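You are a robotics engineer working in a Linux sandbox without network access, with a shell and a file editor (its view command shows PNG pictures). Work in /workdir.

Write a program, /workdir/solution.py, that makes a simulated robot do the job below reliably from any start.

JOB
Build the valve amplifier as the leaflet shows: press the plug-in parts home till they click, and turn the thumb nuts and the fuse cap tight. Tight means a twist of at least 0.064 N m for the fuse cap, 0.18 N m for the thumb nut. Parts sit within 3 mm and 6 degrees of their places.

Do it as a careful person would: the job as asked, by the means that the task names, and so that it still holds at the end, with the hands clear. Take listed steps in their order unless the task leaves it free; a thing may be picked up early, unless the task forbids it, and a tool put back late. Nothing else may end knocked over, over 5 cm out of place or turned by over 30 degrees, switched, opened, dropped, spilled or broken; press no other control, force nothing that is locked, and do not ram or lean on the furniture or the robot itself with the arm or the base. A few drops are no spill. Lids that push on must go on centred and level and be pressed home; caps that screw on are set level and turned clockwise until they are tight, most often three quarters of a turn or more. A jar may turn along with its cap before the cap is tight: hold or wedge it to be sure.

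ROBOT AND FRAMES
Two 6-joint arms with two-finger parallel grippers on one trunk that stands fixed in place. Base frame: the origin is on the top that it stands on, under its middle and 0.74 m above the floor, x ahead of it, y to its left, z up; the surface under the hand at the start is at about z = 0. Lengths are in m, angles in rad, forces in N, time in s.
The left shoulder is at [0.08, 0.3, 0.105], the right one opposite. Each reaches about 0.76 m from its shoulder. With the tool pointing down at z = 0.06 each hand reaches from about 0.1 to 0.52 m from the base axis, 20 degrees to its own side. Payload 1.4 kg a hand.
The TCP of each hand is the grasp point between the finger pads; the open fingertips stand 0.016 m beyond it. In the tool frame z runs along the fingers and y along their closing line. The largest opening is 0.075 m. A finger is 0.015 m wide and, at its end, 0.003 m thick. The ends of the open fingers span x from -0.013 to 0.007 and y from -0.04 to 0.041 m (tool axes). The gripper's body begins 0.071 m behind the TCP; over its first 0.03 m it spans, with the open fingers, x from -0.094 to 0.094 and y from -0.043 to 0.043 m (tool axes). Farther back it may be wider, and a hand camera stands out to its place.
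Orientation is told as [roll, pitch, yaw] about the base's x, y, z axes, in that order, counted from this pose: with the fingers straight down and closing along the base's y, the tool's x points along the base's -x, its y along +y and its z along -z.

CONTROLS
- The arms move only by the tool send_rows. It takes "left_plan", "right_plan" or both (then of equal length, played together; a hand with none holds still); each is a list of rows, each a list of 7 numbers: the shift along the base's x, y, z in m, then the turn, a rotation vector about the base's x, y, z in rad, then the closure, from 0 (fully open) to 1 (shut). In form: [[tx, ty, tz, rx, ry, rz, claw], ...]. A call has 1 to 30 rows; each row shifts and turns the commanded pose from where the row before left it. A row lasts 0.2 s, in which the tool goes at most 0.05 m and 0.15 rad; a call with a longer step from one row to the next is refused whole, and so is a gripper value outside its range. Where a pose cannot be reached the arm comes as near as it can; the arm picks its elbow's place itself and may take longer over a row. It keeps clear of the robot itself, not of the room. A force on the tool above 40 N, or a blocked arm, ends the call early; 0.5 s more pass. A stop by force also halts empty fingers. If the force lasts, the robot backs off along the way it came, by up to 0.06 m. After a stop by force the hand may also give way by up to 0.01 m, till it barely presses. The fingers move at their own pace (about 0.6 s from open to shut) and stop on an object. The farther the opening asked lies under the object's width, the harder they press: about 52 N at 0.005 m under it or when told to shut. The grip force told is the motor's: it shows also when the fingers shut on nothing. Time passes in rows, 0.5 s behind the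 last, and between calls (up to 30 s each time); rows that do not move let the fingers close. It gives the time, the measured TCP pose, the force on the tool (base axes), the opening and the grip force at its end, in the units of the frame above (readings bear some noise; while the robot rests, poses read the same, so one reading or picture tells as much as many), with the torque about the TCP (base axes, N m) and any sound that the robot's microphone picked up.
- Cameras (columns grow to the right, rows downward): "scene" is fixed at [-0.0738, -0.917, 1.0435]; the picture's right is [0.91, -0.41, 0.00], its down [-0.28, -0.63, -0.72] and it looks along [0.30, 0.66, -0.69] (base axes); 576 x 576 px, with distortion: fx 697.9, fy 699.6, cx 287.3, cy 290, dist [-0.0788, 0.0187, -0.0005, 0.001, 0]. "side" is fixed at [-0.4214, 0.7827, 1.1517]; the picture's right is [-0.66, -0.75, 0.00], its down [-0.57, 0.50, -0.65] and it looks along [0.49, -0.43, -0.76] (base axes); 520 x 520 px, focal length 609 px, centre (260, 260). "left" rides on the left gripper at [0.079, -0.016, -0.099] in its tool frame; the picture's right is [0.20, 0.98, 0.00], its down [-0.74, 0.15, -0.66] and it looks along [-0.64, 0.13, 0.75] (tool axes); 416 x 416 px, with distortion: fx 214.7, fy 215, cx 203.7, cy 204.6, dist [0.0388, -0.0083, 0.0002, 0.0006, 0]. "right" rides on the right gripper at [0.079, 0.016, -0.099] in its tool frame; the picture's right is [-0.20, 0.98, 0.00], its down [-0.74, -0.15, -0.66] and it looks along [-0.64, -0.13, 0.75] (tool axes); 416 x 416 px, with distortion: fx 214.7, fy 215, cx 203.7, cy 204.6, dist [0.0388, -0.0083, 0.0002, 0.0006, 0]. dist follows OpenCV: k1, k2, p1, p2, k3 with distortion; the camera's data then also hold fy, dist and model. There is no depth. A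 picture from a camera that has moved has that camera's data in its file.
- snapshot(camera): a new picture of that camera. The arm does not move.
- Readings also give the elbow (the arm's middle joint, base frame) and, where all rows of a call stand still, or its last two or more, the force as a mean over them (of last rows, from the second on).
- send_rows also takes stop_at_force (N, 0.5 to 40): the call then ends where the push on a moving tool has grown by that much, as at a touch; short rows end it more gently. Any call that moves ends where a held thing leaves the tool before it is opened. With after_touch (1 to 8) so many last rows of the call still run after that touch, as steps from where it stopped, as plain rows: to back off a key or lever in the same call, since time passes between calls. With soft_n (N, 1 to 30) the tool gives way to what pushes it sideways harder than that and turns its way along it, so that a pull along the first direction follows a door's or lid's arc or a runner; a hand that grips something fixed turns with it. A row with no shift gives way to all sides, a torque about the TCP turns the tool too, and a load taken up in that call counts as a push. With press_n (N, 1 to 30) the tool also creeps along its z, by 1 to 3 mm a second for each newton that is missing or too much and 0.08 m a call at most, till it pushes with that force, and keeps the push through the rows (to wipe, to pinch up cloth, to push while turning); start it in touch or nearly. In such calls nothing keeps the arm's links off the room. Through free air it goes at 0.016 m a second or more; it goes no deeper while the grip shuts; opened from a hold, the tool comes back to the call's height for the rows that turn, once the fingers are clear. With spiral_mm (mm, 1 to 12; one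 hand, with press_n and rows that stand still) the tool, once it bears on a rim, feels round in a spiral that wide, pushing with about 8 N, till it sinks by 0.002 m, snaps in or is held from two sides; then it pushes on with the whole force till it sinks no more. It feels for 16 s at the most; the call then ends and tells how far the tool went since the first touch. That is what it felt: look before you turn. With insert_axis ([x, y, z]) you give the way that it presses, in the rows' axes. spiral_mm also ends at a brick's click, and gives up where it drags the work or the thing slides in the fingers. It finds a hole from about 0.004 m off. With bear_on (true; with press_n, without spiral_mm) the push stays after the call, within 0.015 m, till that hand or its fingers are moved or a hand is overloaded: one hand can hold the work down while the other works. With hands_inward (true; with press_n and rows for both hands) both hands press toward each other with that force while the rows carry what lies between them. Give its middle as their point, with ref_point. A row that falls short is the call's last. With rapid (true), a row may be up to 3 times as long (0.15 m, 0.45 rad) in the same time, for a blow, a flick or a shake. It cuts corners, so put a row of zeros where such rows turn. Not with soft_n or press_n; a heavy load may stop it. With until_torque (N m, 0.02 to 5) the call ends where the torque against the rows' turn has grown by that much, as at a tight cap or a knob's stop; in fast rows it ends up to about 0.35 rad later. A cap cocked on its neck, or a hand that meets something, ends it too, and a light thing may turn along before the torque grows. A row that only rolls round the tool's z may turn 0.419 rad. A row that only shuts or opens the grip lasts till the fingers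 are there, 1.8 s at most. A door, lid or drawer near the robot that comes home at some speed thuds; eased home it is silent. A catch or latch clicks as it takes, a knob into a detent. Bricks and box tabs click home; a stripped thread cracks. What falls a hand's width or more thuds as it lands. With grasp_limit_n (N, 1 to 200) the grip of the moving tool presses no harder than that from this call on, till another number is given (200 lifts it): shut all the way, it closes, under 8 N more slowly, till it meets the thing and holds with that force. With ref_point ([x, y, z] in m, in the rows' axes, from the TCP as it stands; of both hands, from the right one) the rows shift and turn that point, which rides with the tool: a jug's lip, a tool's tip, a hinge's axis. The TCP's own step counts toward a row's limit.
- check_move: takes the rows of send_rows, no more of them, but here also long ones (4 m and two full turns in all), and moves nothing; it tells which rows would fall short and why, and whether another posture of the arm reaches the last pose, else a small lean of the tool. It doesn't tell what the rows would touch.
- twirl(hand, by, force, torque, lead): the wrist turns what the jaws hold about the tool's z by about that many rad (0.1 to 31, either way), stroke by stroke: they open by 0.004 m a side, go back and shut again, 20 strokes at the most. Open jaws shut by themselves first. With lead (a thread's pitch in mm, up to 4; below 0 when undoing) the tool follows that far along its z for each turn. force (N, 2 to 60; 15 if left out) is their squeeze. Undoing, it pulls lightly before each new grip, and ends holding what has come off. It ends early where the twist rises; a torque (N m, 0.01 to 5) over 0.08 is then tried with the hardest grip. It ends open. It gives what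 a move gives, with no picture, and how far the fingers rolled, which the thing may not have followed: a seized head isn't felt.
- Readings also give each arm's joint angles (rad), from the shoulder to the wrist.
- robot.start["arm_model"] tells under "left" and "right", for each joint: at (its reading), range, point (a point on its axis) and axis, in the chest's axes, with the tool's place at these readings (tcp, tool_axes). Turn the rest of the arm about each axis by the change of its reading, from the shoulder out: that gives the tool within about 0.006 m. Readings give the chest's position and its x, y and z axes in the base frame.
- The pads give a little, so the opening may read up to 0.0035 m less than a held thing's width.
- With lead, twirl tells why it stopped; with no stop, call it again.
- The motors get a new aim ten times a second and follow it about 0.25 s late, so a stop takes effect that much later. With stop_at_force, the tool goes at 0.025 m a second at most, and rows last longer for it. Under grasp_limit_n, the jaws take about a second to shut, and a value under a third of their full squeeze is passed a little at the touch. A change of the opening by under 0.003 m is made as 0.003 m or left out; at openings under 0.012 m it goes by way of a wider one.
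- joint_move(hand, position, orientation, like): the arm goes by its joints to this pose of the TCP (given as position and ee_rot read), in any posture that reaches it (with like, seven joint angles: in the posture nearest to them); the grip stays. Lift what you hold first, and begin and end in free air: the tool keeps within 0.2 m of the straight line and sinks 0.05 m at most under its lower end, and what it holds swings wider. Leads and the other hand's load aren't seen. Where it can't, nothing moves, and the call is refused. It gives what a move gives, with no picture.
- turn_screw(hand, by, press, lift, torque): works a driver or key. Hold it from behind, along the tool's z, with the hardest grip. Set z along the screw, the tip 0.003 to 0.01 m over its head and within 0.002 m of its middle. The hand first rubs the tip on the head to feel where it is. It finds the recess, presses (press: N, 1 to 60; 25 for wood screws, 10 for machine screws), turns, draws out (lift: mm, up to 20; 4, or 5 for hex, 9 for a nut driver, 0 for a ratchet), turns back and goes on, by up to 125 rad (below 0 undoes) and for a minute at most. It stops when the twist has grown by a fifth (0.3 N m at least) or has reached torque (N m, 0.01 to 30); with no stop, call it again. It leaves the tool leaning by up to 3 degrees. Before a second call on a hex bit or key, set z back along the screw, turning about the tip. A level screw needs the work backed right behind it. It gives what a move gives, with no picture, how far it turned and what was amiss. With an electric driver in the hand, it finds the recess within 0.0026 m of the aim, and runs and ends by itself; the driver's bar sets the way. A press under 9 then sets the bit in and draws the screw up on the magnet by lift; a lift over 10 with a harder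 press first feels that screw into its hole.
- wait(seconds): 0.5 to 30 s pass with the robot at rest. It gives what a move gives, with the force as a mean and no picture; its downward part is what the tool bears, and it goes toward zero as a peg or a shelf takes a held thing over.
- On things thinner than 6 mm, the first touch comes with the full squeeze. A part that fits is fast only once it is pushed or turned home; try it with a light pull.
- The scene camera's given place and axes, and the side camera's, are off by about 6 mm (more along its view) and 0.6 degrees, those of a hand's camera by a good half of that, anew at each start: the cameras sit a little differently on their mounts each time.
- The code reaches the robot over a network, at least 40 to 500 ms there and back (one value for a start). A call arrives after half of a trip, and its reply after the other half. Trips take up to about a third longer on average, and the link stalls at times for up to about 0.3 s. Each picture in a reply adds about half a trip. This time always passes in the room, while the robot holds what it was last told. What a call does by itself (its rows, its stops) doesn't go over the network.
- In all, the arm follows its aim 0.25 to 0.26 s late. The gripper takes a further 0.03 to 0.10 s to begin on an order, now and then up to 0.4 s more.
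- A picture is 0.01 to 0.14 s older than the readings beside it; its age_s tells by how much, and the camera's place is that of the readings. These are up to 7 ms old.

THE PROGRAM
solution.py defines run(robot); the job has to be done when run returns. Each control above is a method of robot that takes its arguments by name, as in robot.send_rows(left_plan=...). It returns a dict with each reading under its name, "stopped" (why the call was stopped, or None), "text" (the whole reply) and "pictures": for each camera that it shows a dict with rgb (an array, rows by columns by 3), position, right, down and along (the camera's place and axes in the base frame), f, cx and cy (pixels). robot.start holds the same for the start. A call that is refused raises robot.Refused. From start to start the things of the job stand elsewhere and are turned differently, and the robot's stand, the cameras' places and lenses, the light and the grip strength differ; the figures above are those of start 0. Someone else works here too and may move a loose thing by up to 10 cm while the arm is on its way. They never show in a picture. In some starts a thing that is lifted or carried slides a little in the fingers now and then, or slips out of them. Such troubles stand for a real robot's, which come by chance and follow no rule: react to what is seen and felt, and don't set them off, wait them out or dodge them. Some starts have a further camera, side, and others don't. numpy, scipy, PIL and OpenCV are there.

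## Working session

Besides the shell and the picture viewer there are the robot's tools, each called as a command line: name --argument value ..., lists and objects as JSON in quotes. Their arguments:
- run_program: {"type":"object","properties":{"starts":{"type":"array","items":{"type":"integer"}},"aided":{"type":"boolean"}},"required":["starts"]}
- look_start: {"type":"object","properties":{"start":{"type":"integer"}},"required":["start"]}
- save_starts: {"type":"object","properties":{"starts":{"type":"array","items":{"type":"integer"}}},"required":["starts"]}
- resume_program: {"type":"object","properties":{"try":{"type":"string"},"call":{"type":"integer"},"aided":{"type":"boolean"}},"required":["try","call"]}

Start 0 reads:
t: 0.0
left_position: [0.3995, 0.2963, 0.1302]
left_ee_rot: [-0.009, -0.007, 0.007]
left_contact_force: [-1.2, -0.4, -1.1]
left_ft_torque: [-0.01, 0.0, 0.01]
left_width: 0.075
left_grip_force: 0.0
left_joint angles: [0.005, 0.433, 0.0, 1.274, 1.426, 1.562, 0.01]
left_elbow: [0.191, 0.2989, 0.345]
right_position: [0.3995, -0.297, 0.1302]
right_ee_rot: [0.007, -0.005, -0.009]
right_contact_force: [-1.0, -0.1, -0.4]
right_ft_torque: [0.01, -0.02, 0.02]
right_width: 0.075
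right_grip_force: 0.1
right_joint angles: [0.003, 0.435, 0.0, 1.271, 1.431, 1.564, 0.014]
right_elbow: [0.1911, -0.2989, 0.344]
chest position: [-0.0001, -0.0002, 0.1049]
chest axes: [[1.0, 0.0, 0.0], [0.0, 1.0, 0.0], [0.0, 0.0, 1.0]]
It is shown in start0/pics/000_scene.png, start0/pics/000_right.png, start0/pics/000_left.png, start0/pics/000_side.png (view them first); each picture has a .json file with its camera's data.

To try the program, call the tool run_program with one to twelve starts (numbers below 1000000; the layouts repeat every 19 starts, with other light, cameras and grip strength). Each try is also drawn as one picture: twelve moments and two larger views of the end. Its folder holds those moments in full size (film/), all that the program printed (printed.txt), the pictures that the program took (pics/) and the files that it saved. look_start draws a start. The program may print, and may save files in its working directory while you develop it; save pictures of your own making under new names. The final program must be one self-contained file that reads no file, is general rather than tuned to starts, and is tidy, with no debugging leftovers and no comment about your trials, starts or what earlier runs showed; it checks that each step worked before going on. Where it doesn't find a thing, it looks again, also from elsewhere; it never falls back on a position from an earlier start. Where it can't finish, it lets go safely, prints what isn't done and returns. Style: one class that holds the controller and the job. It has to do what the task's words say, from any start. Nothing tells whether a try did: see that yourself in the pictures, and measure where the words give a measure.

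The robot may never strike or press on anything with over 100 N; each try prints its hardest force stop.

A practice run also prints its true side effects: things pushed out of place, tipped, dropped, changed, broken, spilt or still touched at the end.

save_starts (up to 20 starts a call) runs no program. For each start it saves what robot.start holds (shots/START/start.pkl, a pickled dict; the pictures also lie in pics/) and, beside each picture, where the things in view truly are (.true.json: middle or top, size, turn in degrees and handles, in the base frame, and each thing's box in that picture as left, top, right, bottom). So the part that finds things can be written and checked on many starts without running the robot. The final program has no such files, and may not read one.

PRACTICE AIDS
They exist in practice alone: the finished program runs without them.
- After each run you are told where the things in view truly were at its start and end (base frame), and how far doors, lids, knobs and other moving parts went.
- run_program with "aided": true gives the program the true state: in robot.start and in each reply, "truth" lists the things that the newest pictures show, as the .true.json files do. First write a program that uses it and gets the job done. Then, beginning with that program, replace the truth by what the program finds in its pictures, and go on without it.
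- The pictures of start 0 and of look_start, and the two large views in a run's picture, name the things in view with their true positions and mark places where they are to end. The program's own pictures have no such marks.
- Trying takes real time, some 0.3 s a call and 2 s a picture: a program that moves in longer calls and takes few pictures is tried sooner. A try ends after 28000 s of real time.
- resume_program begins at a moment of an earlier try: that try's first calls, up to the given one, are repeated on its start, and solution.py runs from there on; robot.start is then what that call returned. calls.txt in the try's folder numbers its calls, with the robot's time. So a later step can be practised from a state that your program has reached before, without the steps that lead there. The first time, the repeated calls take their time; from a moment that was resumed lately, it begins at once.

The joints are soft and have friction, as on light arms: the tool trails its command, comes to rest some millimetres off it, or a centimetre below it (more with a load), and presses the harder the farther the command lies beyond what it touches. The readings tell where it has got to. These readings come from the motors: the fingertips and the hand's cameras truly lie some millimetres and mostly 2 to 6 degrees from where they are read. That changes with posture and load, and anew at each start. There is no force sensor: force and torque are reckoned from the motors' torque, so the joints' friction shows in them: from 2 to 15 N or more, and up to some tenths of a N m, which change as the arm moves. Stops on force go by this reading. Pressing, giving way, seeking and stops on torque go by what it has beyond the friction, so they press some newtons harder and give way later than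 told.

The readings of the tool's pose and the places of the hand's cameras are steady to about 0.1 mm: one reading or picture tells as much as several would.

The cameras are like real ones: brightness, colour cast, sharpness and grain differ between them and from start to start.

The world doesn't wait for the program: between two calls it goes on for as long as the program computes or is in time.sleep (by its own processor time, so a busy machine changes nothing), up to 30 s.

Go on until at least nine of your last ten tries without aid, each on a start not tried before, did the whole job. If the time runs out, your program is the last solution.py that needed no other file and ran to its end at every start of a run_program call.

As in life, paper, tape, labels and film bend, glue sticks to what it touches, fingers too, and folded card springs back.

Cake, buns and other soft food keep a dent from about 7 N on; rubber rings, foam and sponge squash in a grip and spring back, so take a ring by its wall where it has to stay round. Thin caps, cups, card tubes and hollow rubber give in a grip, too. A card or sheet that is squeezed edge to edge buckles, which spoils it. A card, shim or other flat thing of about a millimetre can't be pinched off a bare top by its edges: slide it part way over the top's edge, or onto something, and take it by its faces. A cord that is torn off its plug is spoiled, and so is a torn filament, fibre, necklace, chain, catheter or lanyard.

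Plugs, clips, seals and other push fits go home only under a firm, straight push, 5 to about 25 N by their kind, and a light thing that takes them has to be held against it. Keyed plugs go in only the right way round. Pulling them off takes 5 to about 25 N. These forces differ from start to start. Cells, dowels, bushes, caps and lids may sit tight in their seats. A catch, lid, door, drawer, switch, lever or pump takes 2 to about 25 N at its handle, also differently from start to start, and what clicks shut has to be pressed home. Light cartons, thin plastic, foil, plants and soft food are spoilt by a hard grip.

```bash
cd /workdir; ls -laR . | head -50; cat start0/pics/*.json; nproc; free -g; python3 -V; pip list 2>/dev/null
```

```text
.:
total 16
drwxr-xr-x  4 agent agent 4096 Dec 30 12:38 .
drwxr-xr-x 22 root  root  4096 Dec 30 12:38 ..
drwxr-xr-x  2 agent agent 4096 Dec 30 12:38 pics
drwxr-xr-x  3 agent agent 4096 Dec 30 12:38 start0

./pics:
total 8
drwxr-xr-x 2 agent agent 4096 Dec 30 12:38 .
drwxr-xr-x 4 agent agent 4096 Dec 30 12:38 ..

./start0:
total 12
drwxr-xr-x 3 agent agent 4096 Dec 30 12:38 .
drwxr-xr-x 4 agent agent 4096 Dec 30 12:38 ..
drwxr-xr-x 2 agent agent 4096 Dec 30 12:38 pics

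./start0/pics:
total 1372
drwxr-xr-x 2 agent agent   4096 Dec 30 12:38 .
drwxr-xr-x 3 agent agent   4096 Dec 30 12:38 ..
-rw-r--r-- 1 agent agent    276 Jan  1  1970 000_left.json
-rw-r--r-- 1 agent agent 233753 Jan  1  1970 000_left.png
-rw-r--r-- 1 agent agent    277 Jan  1  1970 000_right.json
-rw-r--r-- 1 agent agent 211926 Jan  1  1970 000_right.png
-rw-r--r-- 1 agent agent    275 Jan  1  1970 000_scene.json
-rw-r--r-- 1 agent agent 488842 Jan  1  1970 000_scene.png
-rw-r--r-- 1 agent agent    200 Jan  1  1970 000_side.json
-rw-r--r-- 1 agent agent 436836 Jan  1  1970 000_side.png
{"position": [0.3204, 0.2786, 0.229], "right": [-0.2093, 0.9778, -0.0113], "down": [0.7317, 0.1642, 0.6616], "along": [0.6488, 0.1302, -0.7498], "f": 214.7, "cx": 203.7, "cy": 204.6, "fy": 215.0, "dist": [0.0388, -0.0083, 0.0002, 0.0006, 0], "model": "radial", "age_s": 0.042}{"position": [0.3193, -0.2806, 0.2299], "right": [0.2115, 0.9774, 0.0078], "down": [0.7328, -0.1638, 0.6604], "along": [0.6467, -0.134, -0.7508], "f": 214.7, "cx": 203.7, "cy": 204.6, "fy": 215.0, "dist": [0.0388, -0.0083, 0.0002, 0.0006, 0], "model": "radial", "age_s": 0.046}{"position": [-0.0738, -0.917, 1.0435], "right": [0.9121, -0.41, 0.0], "down": [-0.2845, -0.6328, -0.7201], "along": [0.2953, 0.6568, -0.6938], "f": 697.9, "cx": 287.3, "cy": 290.0, "fy": 699.6, "dist": [-0.0788, 0.0187, -0.0005, 0.001, 0], "model": "radial", "age_s": 0.047}{"position": [-0.4214, 0.7827, 1.1517], "right": [-0.6636, -0.7481, 0.0], "down": [-0.5668, 0.5028, -0.6526], "along": [0.4882, -0.4331, -0.7577], "f": 609.1, "cx": 260.0, "cy": 260.0, "age_s": 0.026}2
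               total        used        free      shared  buff/cache   available
Mem:               3           0           3           0           0           3
Swap:              0           0           0
Python 3.13.15
```

View /workdir/start0/pics/000_scene.png

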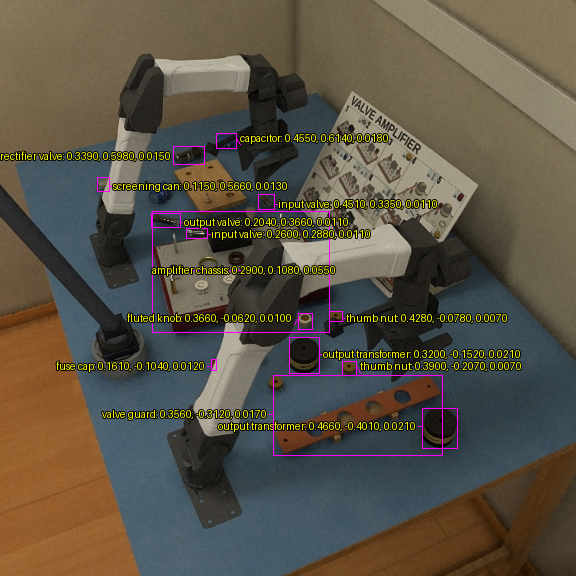

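View /workdir/start0/pics/000_right.png

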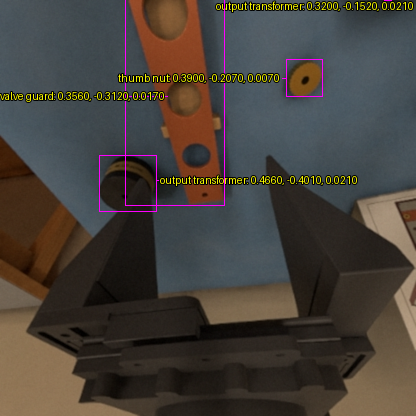

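View /workdir/start0/pics/000_left.png

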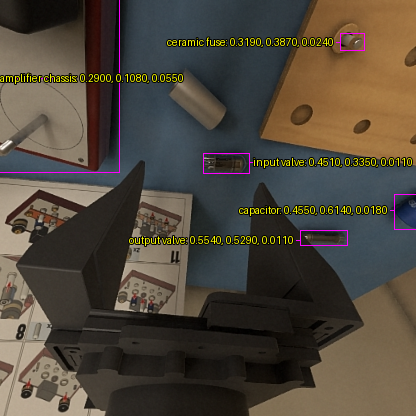

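View /workdir/start0/pics/000_side.png

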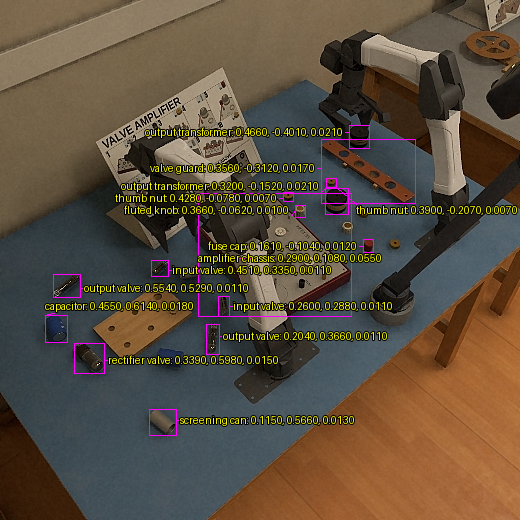

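save_starts --starts '[0,1,2,3,4,5,6,7,8,9,10,11,12,13,14,15,16,17,18]'

```text
shots/0: start.pkl, pics/000_scene.true.json, pics/000_right.true.json, pics/000_left.true.json, pics/000_side.true.json
shots/1: start.pkl, pics/000_scene.true.json, pics/000_right.true.json, pics/000_left.true.json, pics/000_side.true.json
shots/2: start.pkl, pics/000_scene.true.json, pics/000_right.true.json, pics/000_left.true.json, pics/000_side.true.json
shots/3: start.pkl, pics/000_scene.true.json, pics/000_right.true.json, pics/000_left.true.json, pics/000_side.true.json
shots/4: start.pkl, pics/000_scene.true.json, pics/000_right.true.json, pics/000_left.true.json, pics/000_side.true.json
shots/5: start.pkl, pics/000_scene.true.json, pics/000_right.true.json, pics/000_left.true.json, pics/000_side.true.json
shots/6: start.pkl, pics/000_scene.true.json, pics/000_right.true.json, pics/000_left.true.json, pics/000_side.true.json
shots/7: start.pkl, pics/000_scene.true.json, pics/000_right.true.json, pics/000_left.true.json, pics/000_side.true.json
shots/8: start.pkl, pics/000_scene.true.json, pics/000_right.true.json, pics/000_left.true.json, pics/000_side.true.json
shots/9: start.pkl, pics/000_scene.true.json, pics/000_right.true.json, pics/000_left.true.json, pics/000_side.true.json
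shots/10: start.pkl, pics/000_scene.true.json, pics/000_right.true.json, pics/000_left.true.json, pics/000_side.true.json
shots/11: start.pkl, pics/000_scene.true.json, pics/000_right.true.json, pics/000_left.true.json, pics/000_side.true.json
shots/12: start.pkl, pics/000_scene.true.json, pics/000_right.true.json, pics/000_left.true.json, pics/000_side.true.json
shots/13: start.pkl, pics/000_scene.true.json, pics/000_right.true.json, pics/000_left.true.json, pics/000_side.true.json
shots/14: start.pkl, pics/000_scene.true.json, pics/000_right.true.json, pics/000_left.true.json, pics/000_side.true.json
shots/15: start.pkl, pics/000_scene.true.json, pics/000_right.true.json, pics/000_left.true.json, pics/000_side.true.json
shots/16: start.pkl, pics/000_scene.true.json, pics/000_right.true.json, pics/000_left.true.json, pics/000_side.true.json
shots/17: start.pkl, pics/000_scene.true.json, pics/000_right.true.json, pics/000_left.true.json, pics/000_side.true.json
shots/18: start.pkl, pics/000_scene.true.json, pics/000_right.true.json, pics/000_left.true.json, pics/000_side.true.json
```

```bash
cd /workdir; ls -R shots | head -40; python3 -c "
import numpy,scipy,cv2,PIL;print(numpy.__version__,scipy.__version__,cv2.__version__,PIL.__version__)"; python3 -c "help('modules')" 2>/dev/null | tail -100; which gcc g++ cc clang
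```

```text
shots:
0
1
10
11
12
13
14
15
16
17
18
2
3
4
5
6
7
8
9

shots/0:
pics
start.pkl

shots/0/pics:
000_left.json
000_left.png
000_left.true.json
000_right.json
000_right.png
000_right.true.json
000_scene.json
000_scene.png
000_scene.true.json
000_side.json
000_side.png
000_side.true.json

shots/1:
2.3.5 1.16.1 4.12.0 12.3.0

Please wait a moment while I gather a list of all available modules...

OpenGL              _stat               fcntl               readline
PIL                 _statistics         filecmp             reprlib
__future__          _string             fileinput           resource
__hello__           _strptime           fnmatch             rlcompleter
__phello__          _struct             fractions           robot_link
_abc                _suggestions        fsspec              runpy
_aix_support        _symtable           ftplib              sched
_android_support    _sysconfig          functools           scipy
_apple_support      _sysconfigdata__linux_x86_64-linux-gnu gc                  secrets
_ast                _testbuffer         genericpath         select
_asyncio            _testcapi           getopt              selectors
_bisect             _testclinic         getpass             shelve
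_blake2             _testclinic_limited gettext             shlex
_bz2                _testexternalinspection glfw                shutil
_codecs             _testimportmultiple glob                signal
_codecs_cn          _testinternalcapi   graphlib            site
_codecs_hk          _testlimitedcapi    grp                 smtplib
_codecs_iso2022     _testmultiphase     gzip                socket
_codecs_jp          _testsinglephase    hashlib             socketserver
_codecs_kr          _thread             heapq               sqlite3
_codecs_tw          _threading_local    hmac                sre_compile
_collections        _tokenize           html                sre_constants
_collections_abc    _tracemalloc        http                sre_parse
_colorize           _typing             idlelib             ssl
_compat_pickle      _uuid               imaplib             stat
_compression        _warnings           importlib           statistics
_contextvars        _weakref            importlib_resources string
_csv                _weakrefset         inspect             stringprep
_ctypes             _xxtestfuzz         io                  struct
_ctypes_test        _zoneinfo           ipaddress           subprocess
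_curses             abc                 itertools           symtable
_curses_panel       absl                json                sys
_datetime           antigravity         keyword             sysconfig
_dbm                argparse            linecache           syslog
_decimal            array               locale              tabnanny
_elementtree        ast                 logging             tarfile
_functools          asyncio             lzma                tempfile
_gdbm               atexit              mailbox             termios
_hashlib            base64              marshal             test
_heapq              bdb                 math                textwrap
_imp                binascii            mimetypes           this
_interpchannels     bisect              mmap                threading
_interpqueues       builtins            modulefinder        time
_interpreters       bz2                 mujoco              timeit
_io                 cProfile            multiprocessing     tkinter
_ios_support        calendar            netrc               token
_json               cmath               ntpath              tokenize
_locale             cmd                 nturl2path          tomllib
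_lsprof             code                numbers             trace
_lzma               codecs              numpy               traceback
_markupbase         codeop              opcode              tracemalloc
_md5                collections         operator            tty
_multibytecodec     colorsys            optparse            turtle
_multiprocessing    compileall          os                  turtledemo
_opcode             concurrent          pathlib             types
_opcode_metadata    configparser        pdb                 typing
_operator           contextlib          pickle              typing_extensions
_osx_support        contextvars         pickletools         unicodedata
_pickle             copy                pkgutil             unittest
_posixshmem         copyreg             platform            urllib
_posixsubprocess    csv                 plistlib            uuid
_py_abc             ctypes              poplib              venv
_pydatetime         curses              posix               warnings
_pydecimal          cv2                 posixpath           wave
_pyio               dataclasses         pprint              weakref
_pylong             datetime            profile             webbrowser
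_pyrepl             dbm                 pstats              wsgiref
_queue              decimal             pty                 xml
_random             difflib             pwd                 xmlrpc
_sha1               dis                 py_compile          xxlimited
_sha2               doctest             pyclbr              xxlimited_35
_sha3               email               pydoc               xxsubtype
_signal             encodings           pydoc_data          zipapp
_sitebuiltins       ensurepip           pyexpat             zipfile
_socket             enum                queue               zipimport
_sqlite3            errno               quopri              zipp
_sre                etils               random              zlib
_ssl                faulthandler        re                  zoneinfo

Enter any module name to get more help.  Or, type "modules spam" to search
for modules whose name or summary contain the string "spam".
which: no gcc in (/usr/local/sbin:/usr/local/bin:/usr/sbin:/usr/bin:/sbin:/bin)
which: no g++ in (/usr/local/sbin:/usr/local/bin:/usr/sbin:/usr/bin:/sbin:/bin)
which: no cc in (/usr/local/sbin:/usr/local/bin:/usr/sbin:/usr/bin:/sbin:/bin)
which: no clang in (/usr/local/sbin:/usr/local/bin:/usr/sbin:/usr/bin:/sbin:/bin)
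```

```bash
cd /workdir; cat shots/0/pics/000_scene.true.json; echo; cat shots/0/pics/000_left.true.json; python3 -c "
import pickle
s=pickle.load(open('shots/0/start.pkl','rb'))
for k,v in s.items():
    if k=='pictures':
        for c,p in v.items(): print(c,{a:(b if a!='rgb' else b.shape) for a,b in p.items()})
    else: print(k,v)
"
```

```text
{"time_s": 0.0, "things": [{"name": "amplifier chassis", "centre": [0.29, 0.108, 0.055], "size": [0.33, 0.23, 0.11], "yaw": -7.0, "tilt": 0, "foot_top_z": [0.0, 0.11], "box": [152, 211, 329, 332]}, {"name": "ceramic fuse", "centre": [0.319, 0.387, 0.024], "size": [0.006, 0.006, 0.032], "yaw": -88.0, "tilt": 0, "foot_top_z": [0.008, 0.04]}, {"name": "output transformer", "centre": [0.466, -0.401, 0.021], "size": [0.056, 0.056, 0.042], "yaw": -89.0, "tilt": 0, "foot_top_z": [0.0, 0.042], "box": [422, 408, 457, 448]}, {"name": "output transformer", "centre": [0.32, -0.152, 0.021], "size": [0.056, 0.056, 0.042], "yaw": 16.0, "tilt": 0, "foot_top_z": [0.0, 0.042], "box": [289, 337, 319, 373]}, {"name": "valve guard", "centre": [0.356, -0.312, 0.017], "size": [0.316, 0.046, 0.005], "yaw": -1.0, "tilt": 0, "foot_top_z": [0.014, 0.019], "box": [273, 375, 442, 455]}, {"name": "rectifier valve", "centre": [0.339, 0.598, 0.015], "size": [0.032, 0.032, 0.086], "yaw": -174.0, "tilt": 92, "foot_top_z": [-0.002, 0.033], "box": [173, 146, 204, 164]}, {"name": "fuse cap", "centre": [0.161, -0.104, 0.012], "size": [0.023, 0.023, 0.024], "yaw": 77.0, "tilt": 0, "foot_top_z": [0.0, 0.024], "box": [211, 359, 216, 370]}, {"name": "input valve", "centre": [0.26, 0.288, 0.011], "size": [0.022, 0.021, 0.054], "yaw": 60.0, "tilt": 90, "foot_top_z": [0.0, 0.021], "box": [186, 228, 207, 238]}, {"name": "output valve", "centre": [0.204, 0.366, 0.011], "size":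 [0.022, 0.021, 0.077], "yaw": -134.0, "tilt": 90, "foot_top_z": [0.0, 0.021], "box": [151, 213, 180, 227]}, {"name": "screening can", "centre": [0.115, 0.566, 0.013], "size": [0.027, 0.027, 0.05], "yaw": 10.0, "tilt": 90, "foot_top_z": [0.0, 0.027], "box": [97, 177, 109, 191]}, {"name": "capacitor", "centre": [0.455, 0.614, 0.018], "size": [0.035, 0.035, 0.052], "yaw": -12.0, "tilt": 90, "foot_top_z": [0.0, 0.035], "box": [216, 133, 236, 148]}, {"name": "fluted knob", "centre": [0.366, -0.062, 0.01], "size": [0.028, 0.028, 0.019], "yaw": -146.0, "tilt": 0, "foot_top_z": [0.0, 0.019], "box": [298, 313, 312, 329]}, {"name": "thumb nut", "centre": [0.39, -0.207, 0.007], "size": [0.026, 0.026, 0.014], "yaw": 49.0, "tilt": 0, "foot_top_z": [0.0, 0.014], "box": [342, 361, 356, 375]}, {"name": "thumb nut", "centre": [0.428, -0.078, 0.007], "size": [0.026, 0.026, 0.014], "yaw": -24.0, "tilt": 0, "foot_top_z": [0.0, 0.014], "box": [329, 311, 342, 321]}, {"name": "input valve", "centre": [0.451, 0.335, 0.011], "size": [0.022, 0.021, 0.054], "yaw": -170.0, "tilt": 90, "foot_top_z": [0.0, 0.021], "box": [258, 194, 274, 209]}, {"name": "output valve", "centre": [0.554, 0.529, 0.011], "size": [0.022, 0.021, 0.077], "yaw": 10.0, "tilt": 90, "foot_top_z": [0.0, 0.021]}]}
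{"time_s": 0.0, "things": [{"name": "amplifier chassis", "centre": [0.29, 0.108, 0.055], "size": [0.33, 0.23, 0.11], "yaw": -7.0, "tilt": 0, "foot_top_z": [0.0, 0.11], "box": [-13, -13, 119, 172]}, {"name": "ceramic fuse", "centre": [0.319, 0.387, 0.024], "size": [0.006, 0.006, 0.032], "yaw": -88.0, "tilt": 0, "foot_top_z": [0.008, 0.04], "box": [340, 33, 364, 50]}, {"name": "output transformer", "centre": [0.466, -0.401, 0.021], "size": [0.056, 0.056, 0.042], "yaw": -89.0, "tilt": 0, "foot_top_z": [0.0, 0.042]}, {"name": "output transformer", "centre": [0.32, -0.152, 0.021], "size": [0.056, 0.056, 0.042], "yaw": 16.0, "tilt": 0, "foot_top_z": [0.0, 0.042]}, {"name": "valve guard", "centre": [0.356, -0.312, 0.017], "size": [0.316, 0.046, 0.005], "yaw": -1.0, "tilt": 0, "foot_top_z": [0.014, 0.019]}, {"name": "rectifier valve", "centre": [0.339, 0.598, 0.015], "size": [0.032, 0.032, 0.086], "yaw": -174.0, "tilt": 92, "foot_top_z": [-0.002, 0.033]}, {"name": "fuse cap", "centre": [0.161, -0.104, 0.012], "size": [0.023, 0.023, 0.024], "yaw": 77.0, "tilt": 0, "foot_top_z": [0.0, 0.024]}, {"name": "input valve", "centre": [0.26, 0.288, 0.011], "size": [0.022, 0.021, 0.054], "yaw": 60.0, "tilt": 90, "foot_top_z": [0.0, 0.021]}, {"name": "output valve", "centre": [0.204, 0.366, 0.011], "size": [0.022, 0.021, 0.077], "yaw": -134.0, "tilt": 90, "foot_top_z": [0.0, 0.021]}, {"name": "screening can", "centre": [0.115, 0.566, 0.013], "size": [0.027, 0.027, 0.05], "yaw": 10.0, "tilt": 90, "foot_top_z": [0.0, 0.027]}, {"name": "capacitor", "centre": [0.455, 0.614, 0.018], "size": [0.035, 0.035, 0.052], "yaw": -12.0, "tilt": 90, "foot_top_z": [0.0, 0.035], "box": [394, 194, 418, 229]}, {"name": "fluted knob", "centre": [0.366, -0.062, 0.01], "size": [0.028, 0.028, 0.019], "yaw": -146.0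, "tilt": 0, "foot_top_z": [0.0, 0.019]}, {"name": "thumb nut", "centre": [0.39, -0.207, 0.007], "size": [0.026, 0.026, 0.014], "yaw": 49.0, "tilt": 0, "foot_top_z": [0.0, 0.014]}, {"name": "thumb nut", "centre": [0.428, -0.078, 0.007], "size": [0.026, 0.026, 0.014], "yaw": -24.0, "tilt": 0, "foot_top_z": [0.0, 0.014]}, {"name": "input valve", "centre": [0.451, 0.335, 0.011], "size": [0.022, 0.021, 0.054], "yaw": -170.0, "tilt": 90, "foot_top_z": [0.0, 0.021], "box": [203, 153, 249, 173]}, {"name": "output valve", "centre": [0.554, 0.529, 0.011], "size": [0.022, 0.021, 0.077], "yaw": 10.0, "tilt": 90, "foot_top_z": [0.0, 0.021], "box": [300, 230, 347, 245]}]}stopped None
text t: 0.0
left_position: [0.3995, 0.2963, 0.1302]
left_ee_rot: [-0.009, -0.007, 0.007]
left_contact_force: [-1.2, -0.4, -1.1]
left_ft_torque: [-0.01, 0.0, 0.01]
left_width: 0.075
left_grip_force: 0.0
left_joint angles: [0.005, 0.433, 0.0, 1.274, 1.426, 1.562, 0.01]
left_elbow: [0.191, 0.2989, 0.345]
right_position: [0.3995, -0.297, 0.1302]
right_ee_rot: [0.007, -0.005, -0.009]
right_contact_force: [-1.0, -0.1, -0.4]
right_ft_torque: [0.01, -0.02, 0.02]
right_width: 0.075
right_grip_force: 0.1
right_joint angles: [0.003, 0.435, 0.0, 1.271, 1.431, 1.564, 0.014]
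right_elbow: [0.1911, -0.2989, 0.344]
chest position: [-0.0001, -0.0002, 0.1049]
chest axes: [[1.0, 0.0, 0.0], [0.0, 1.0, 0.0], [0.0, 0.0, 1.0]]
t 0.0
left_position [0.3995, 0.2963, 0.1302]
left_ee_rot [-0.009, -0.007, 0.007]
left_contact_force [-1.2, -0.4, -1.1]
left_ft_torque [-0.01, 0.0, 0.01]
left_width 0.075
left_grip_force 0.0
left_joint angles [0.005, 0.433, 0.0, 1.274, 1.426, 1.562, 0.01]
left_elbow [0.191, 0.2989, 0.345]
right_position [0.3995, -0.297, 0.1302]
right_ee_rot [0.007, -0.005, -0.009]
right_contact_force [-1.0, -0.1, -0.4]
right_ft_torque [0.01, -0.02, 0.02]
right_width 0.075
right_grip_force 0.1
right_joint angles [0.003, 0.435, 0.0, 1.271, 1.431, 1.564, 0.014]
right_elbow [0.1911, -0.2989, 0.344]
chest position [-0.0001, -0.0002, 0.1049]
chest axes [[1.0, 0.0, 0.0], [0.0, 1.0, 0.0], [0.0, 0.0, 1.0]]
scene {'position': array([-0.0738, -0.917 ,  1.0435]), 'right': array([ 0.9121, -0.41  ,  0.    ]), 'down': array([-0.2845, -0.6328, -0.7201]), 'along': array([ 0.2953,  0.6568, -0.6938]), 'f': 697.9, 'cx': 287.3, 'cy': 290.0, 'fy': 699.6, 'dist': array([-0.0788,  0.0187, -0.0005,  0.001 ,  0.    ]), 'model': 'radial', 'age_s': 0.047, 'rgb': (576, 576, 3)}
right {'position': array([ 0.3193, -0.2806,  0.2299]), 'right': array([0.2115, 0.9774, 0.0078]), 'down': array([ 0.7328, -0.1638,  0.6604]), 'along': array([ 0.6467, -0.134 , -0.7508]), 'f': 214.7, 'cx': 203.7, 'cy': 204.6, 'fy': 215.0, 'dist': array([ 0.0388, -0.0083,  0.0002,  0.0006,  0.    ]), 'model': 'radial', 'age_s': 0.046, 'rgb': (416, 416, 3)}
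left {'position': array([0.3204, 0.2786, 0.229 ]), 'right': array([-0.2093,  0.9778, -0.0113]), 'down': array([0.7317, 0.1642, 0.6616]), 'along': array([ 0.6488,  0.1302, -0.7498]), 'f': 214.7, 'cx': 203.7, 'cy': 204.6, 'fy': 215.0, 'dist': array([ 0.0388, -0.0083,  0.0002,  0.0006,  0.    ]), 'model': 'radial', 'age_s': 0.042, 'rgb': (416, 416, 3)}
side {'position': array([-0.4214,  0.7827,  1.1517]), 'right': array([-0.6636, -0.7481,  0.    ]), 'down': array([-0.5668,  0.5028, -0.6526]), 'along': array([ 0.4882, -0.4331, -0.7577]), 'f': 609.1, 'cx': 260.0, 'cy': 260.0, 'age_s': 0.026, 'rgb': (520, 520, 3)}
arm_model {'left': {'at': [0.00489, 0.43267, 0.0, 1.27461, 1.42628, 1.56137, 0.011], 'range': [[-2.58309, 3.01942], [-1.53589, 2.05949], [0.0, 0.0], [0.03491, 3.05433], [-1.53589, 1.53589], [0.03491, 3.10669], [-2.05949, 2.05949]], 'point': [[0.06, 0.3, -0.0409], [0.08, 0.2999, 0.0], [0.08, 0.2999, 0.0], [0.1907, 0.2993, 0.2397], [0.4416, 0.2981, 0.2658], [0.4817, 0.298, 0.1921], [0.4425, 0.2978, 0.1565]], 'axis': [[0.0, 0.0, -1.0], [0.0048, 1.0, 0.0], [0.0, 0.0, 0.0], [0.0048, 1.0, 0.0], [0.0048, 1.0, 0.0], [1.0, -0.0048, 0.0079], [-0.0079, 0.0095, 0.9999]], 'slides': [False, False, False, False, False, False, False], 'tcp': [0.3995, 0.2963, 0.0252], 'tool_axes': [[-1.0, -0.0062, -0.0078], [-0.0061, 0.9999, -0.0095], [0.0079, -0.0095, -0.9999]]}, 'right': {'at': [0.00401, 0.43511, 0.0, 1.27043, 1.43065, 1.56434, 0.01361], 'range': [[-2.58309, 3.01942], [-1.53589, 2.05949], [0.0, 0.0], [0.03491, 3.05433], [-1.53589, 1.53589], [0.03491, 3.10669], [-2.05949, 2.05949]], 'point': [[0.06, -0.3, -0.0409], [0.08, -0.2999, 0.0], [0.08, -0.2999, 0.0], [0.1913, -0.2994, 0.2394], [0.4421, -0.2984, 0.266], [0.482, -0.2983, 0.1922], [0.4427, -0.2982, 0.1567]], 'axis': [[0.0, 0.0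, 1.0], [-0.0041, 1.0, 0.0], [0.0, 0.0, 0.0], [-0.0041, 1.0, 0.0], [-0.0041, 1.0, 0.0], [-1.0, -0.0041, -0.0056], [0.0055, 0.0065, -1.0]], 'slides': [False, False, False, False, False, False, False], 'tcp': [0.3994, -0.2969, 0.0255], 'tool_axes': [[-0.9999, 0.0096, -0.0055], [0.0095, 0.9999, 0.0066], [0.0055, 0.0065, -1.0]]}}
```

```bash
cd /workdir; mkdir -p v; python3 -c "
import pickle,cv2,numpy as np
for n in (0,):
    s=pickle.load(open(f'shots/{n}/start.pkl','rb'))
    im=s['pictures']['scene']['rgb']
    cv2.imwrite('v/a.png',cv2.resize(im[70:470,90:490,::-1],None,fx=3,fy=3,interpolation=cv2.INTER_CUBIC))
ims=[]
for n in range(12):
    s=pickle.load(open(f'shots/{n}/start.pkl','rb'))
    ims.append(s['pictures']['scene']['rgb'][...,::-1])
    print(n,ims[-1].shape, list(s['pictures']))
ims=[cv2.resize(i,(576,576)) for i in ims]
cv2.imwrite('v/b.png',np.vstack([np.hstack(ims[i:i+3]) for i in (0,3)]))
cv2.imwrite('v/c.png',np.vstack([np.hstack(ims[i:i+3]) for i in (6,9)]))
"
```

```text
0 (576, 576, 3) ['scene', 'right', 'left', 'side']
1 (576, 576, 3) ['scene', 'right', 'left', 'side']
2 (576, 576, 3) ['scene', 'right', 'left', 'side']
3 (576, 576, 3) ['scene', 'right', 'left', 'side']
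4 (576, 576, 3) ['scene', 'right', 'left', 'side']
5 (576, 576, 3) ['scene', 'right', 'left', 'side']
6 (576, 576, 3) ['scene', 'right', 'left', 'side']
7 (576, 576, 3) ['scene', 'right', 'left', 'side']
8 (576, 576, 3) ['scene', 'right', 'left', 'side']
9 (576, 576, 3) ['scene', 'right', 'left', 'side']
10 (576, 576, 3) ['scene', 'right', 'left', 'side']
11 (576, 576, 3) ['scene', 'right', 'left', 'side']
```

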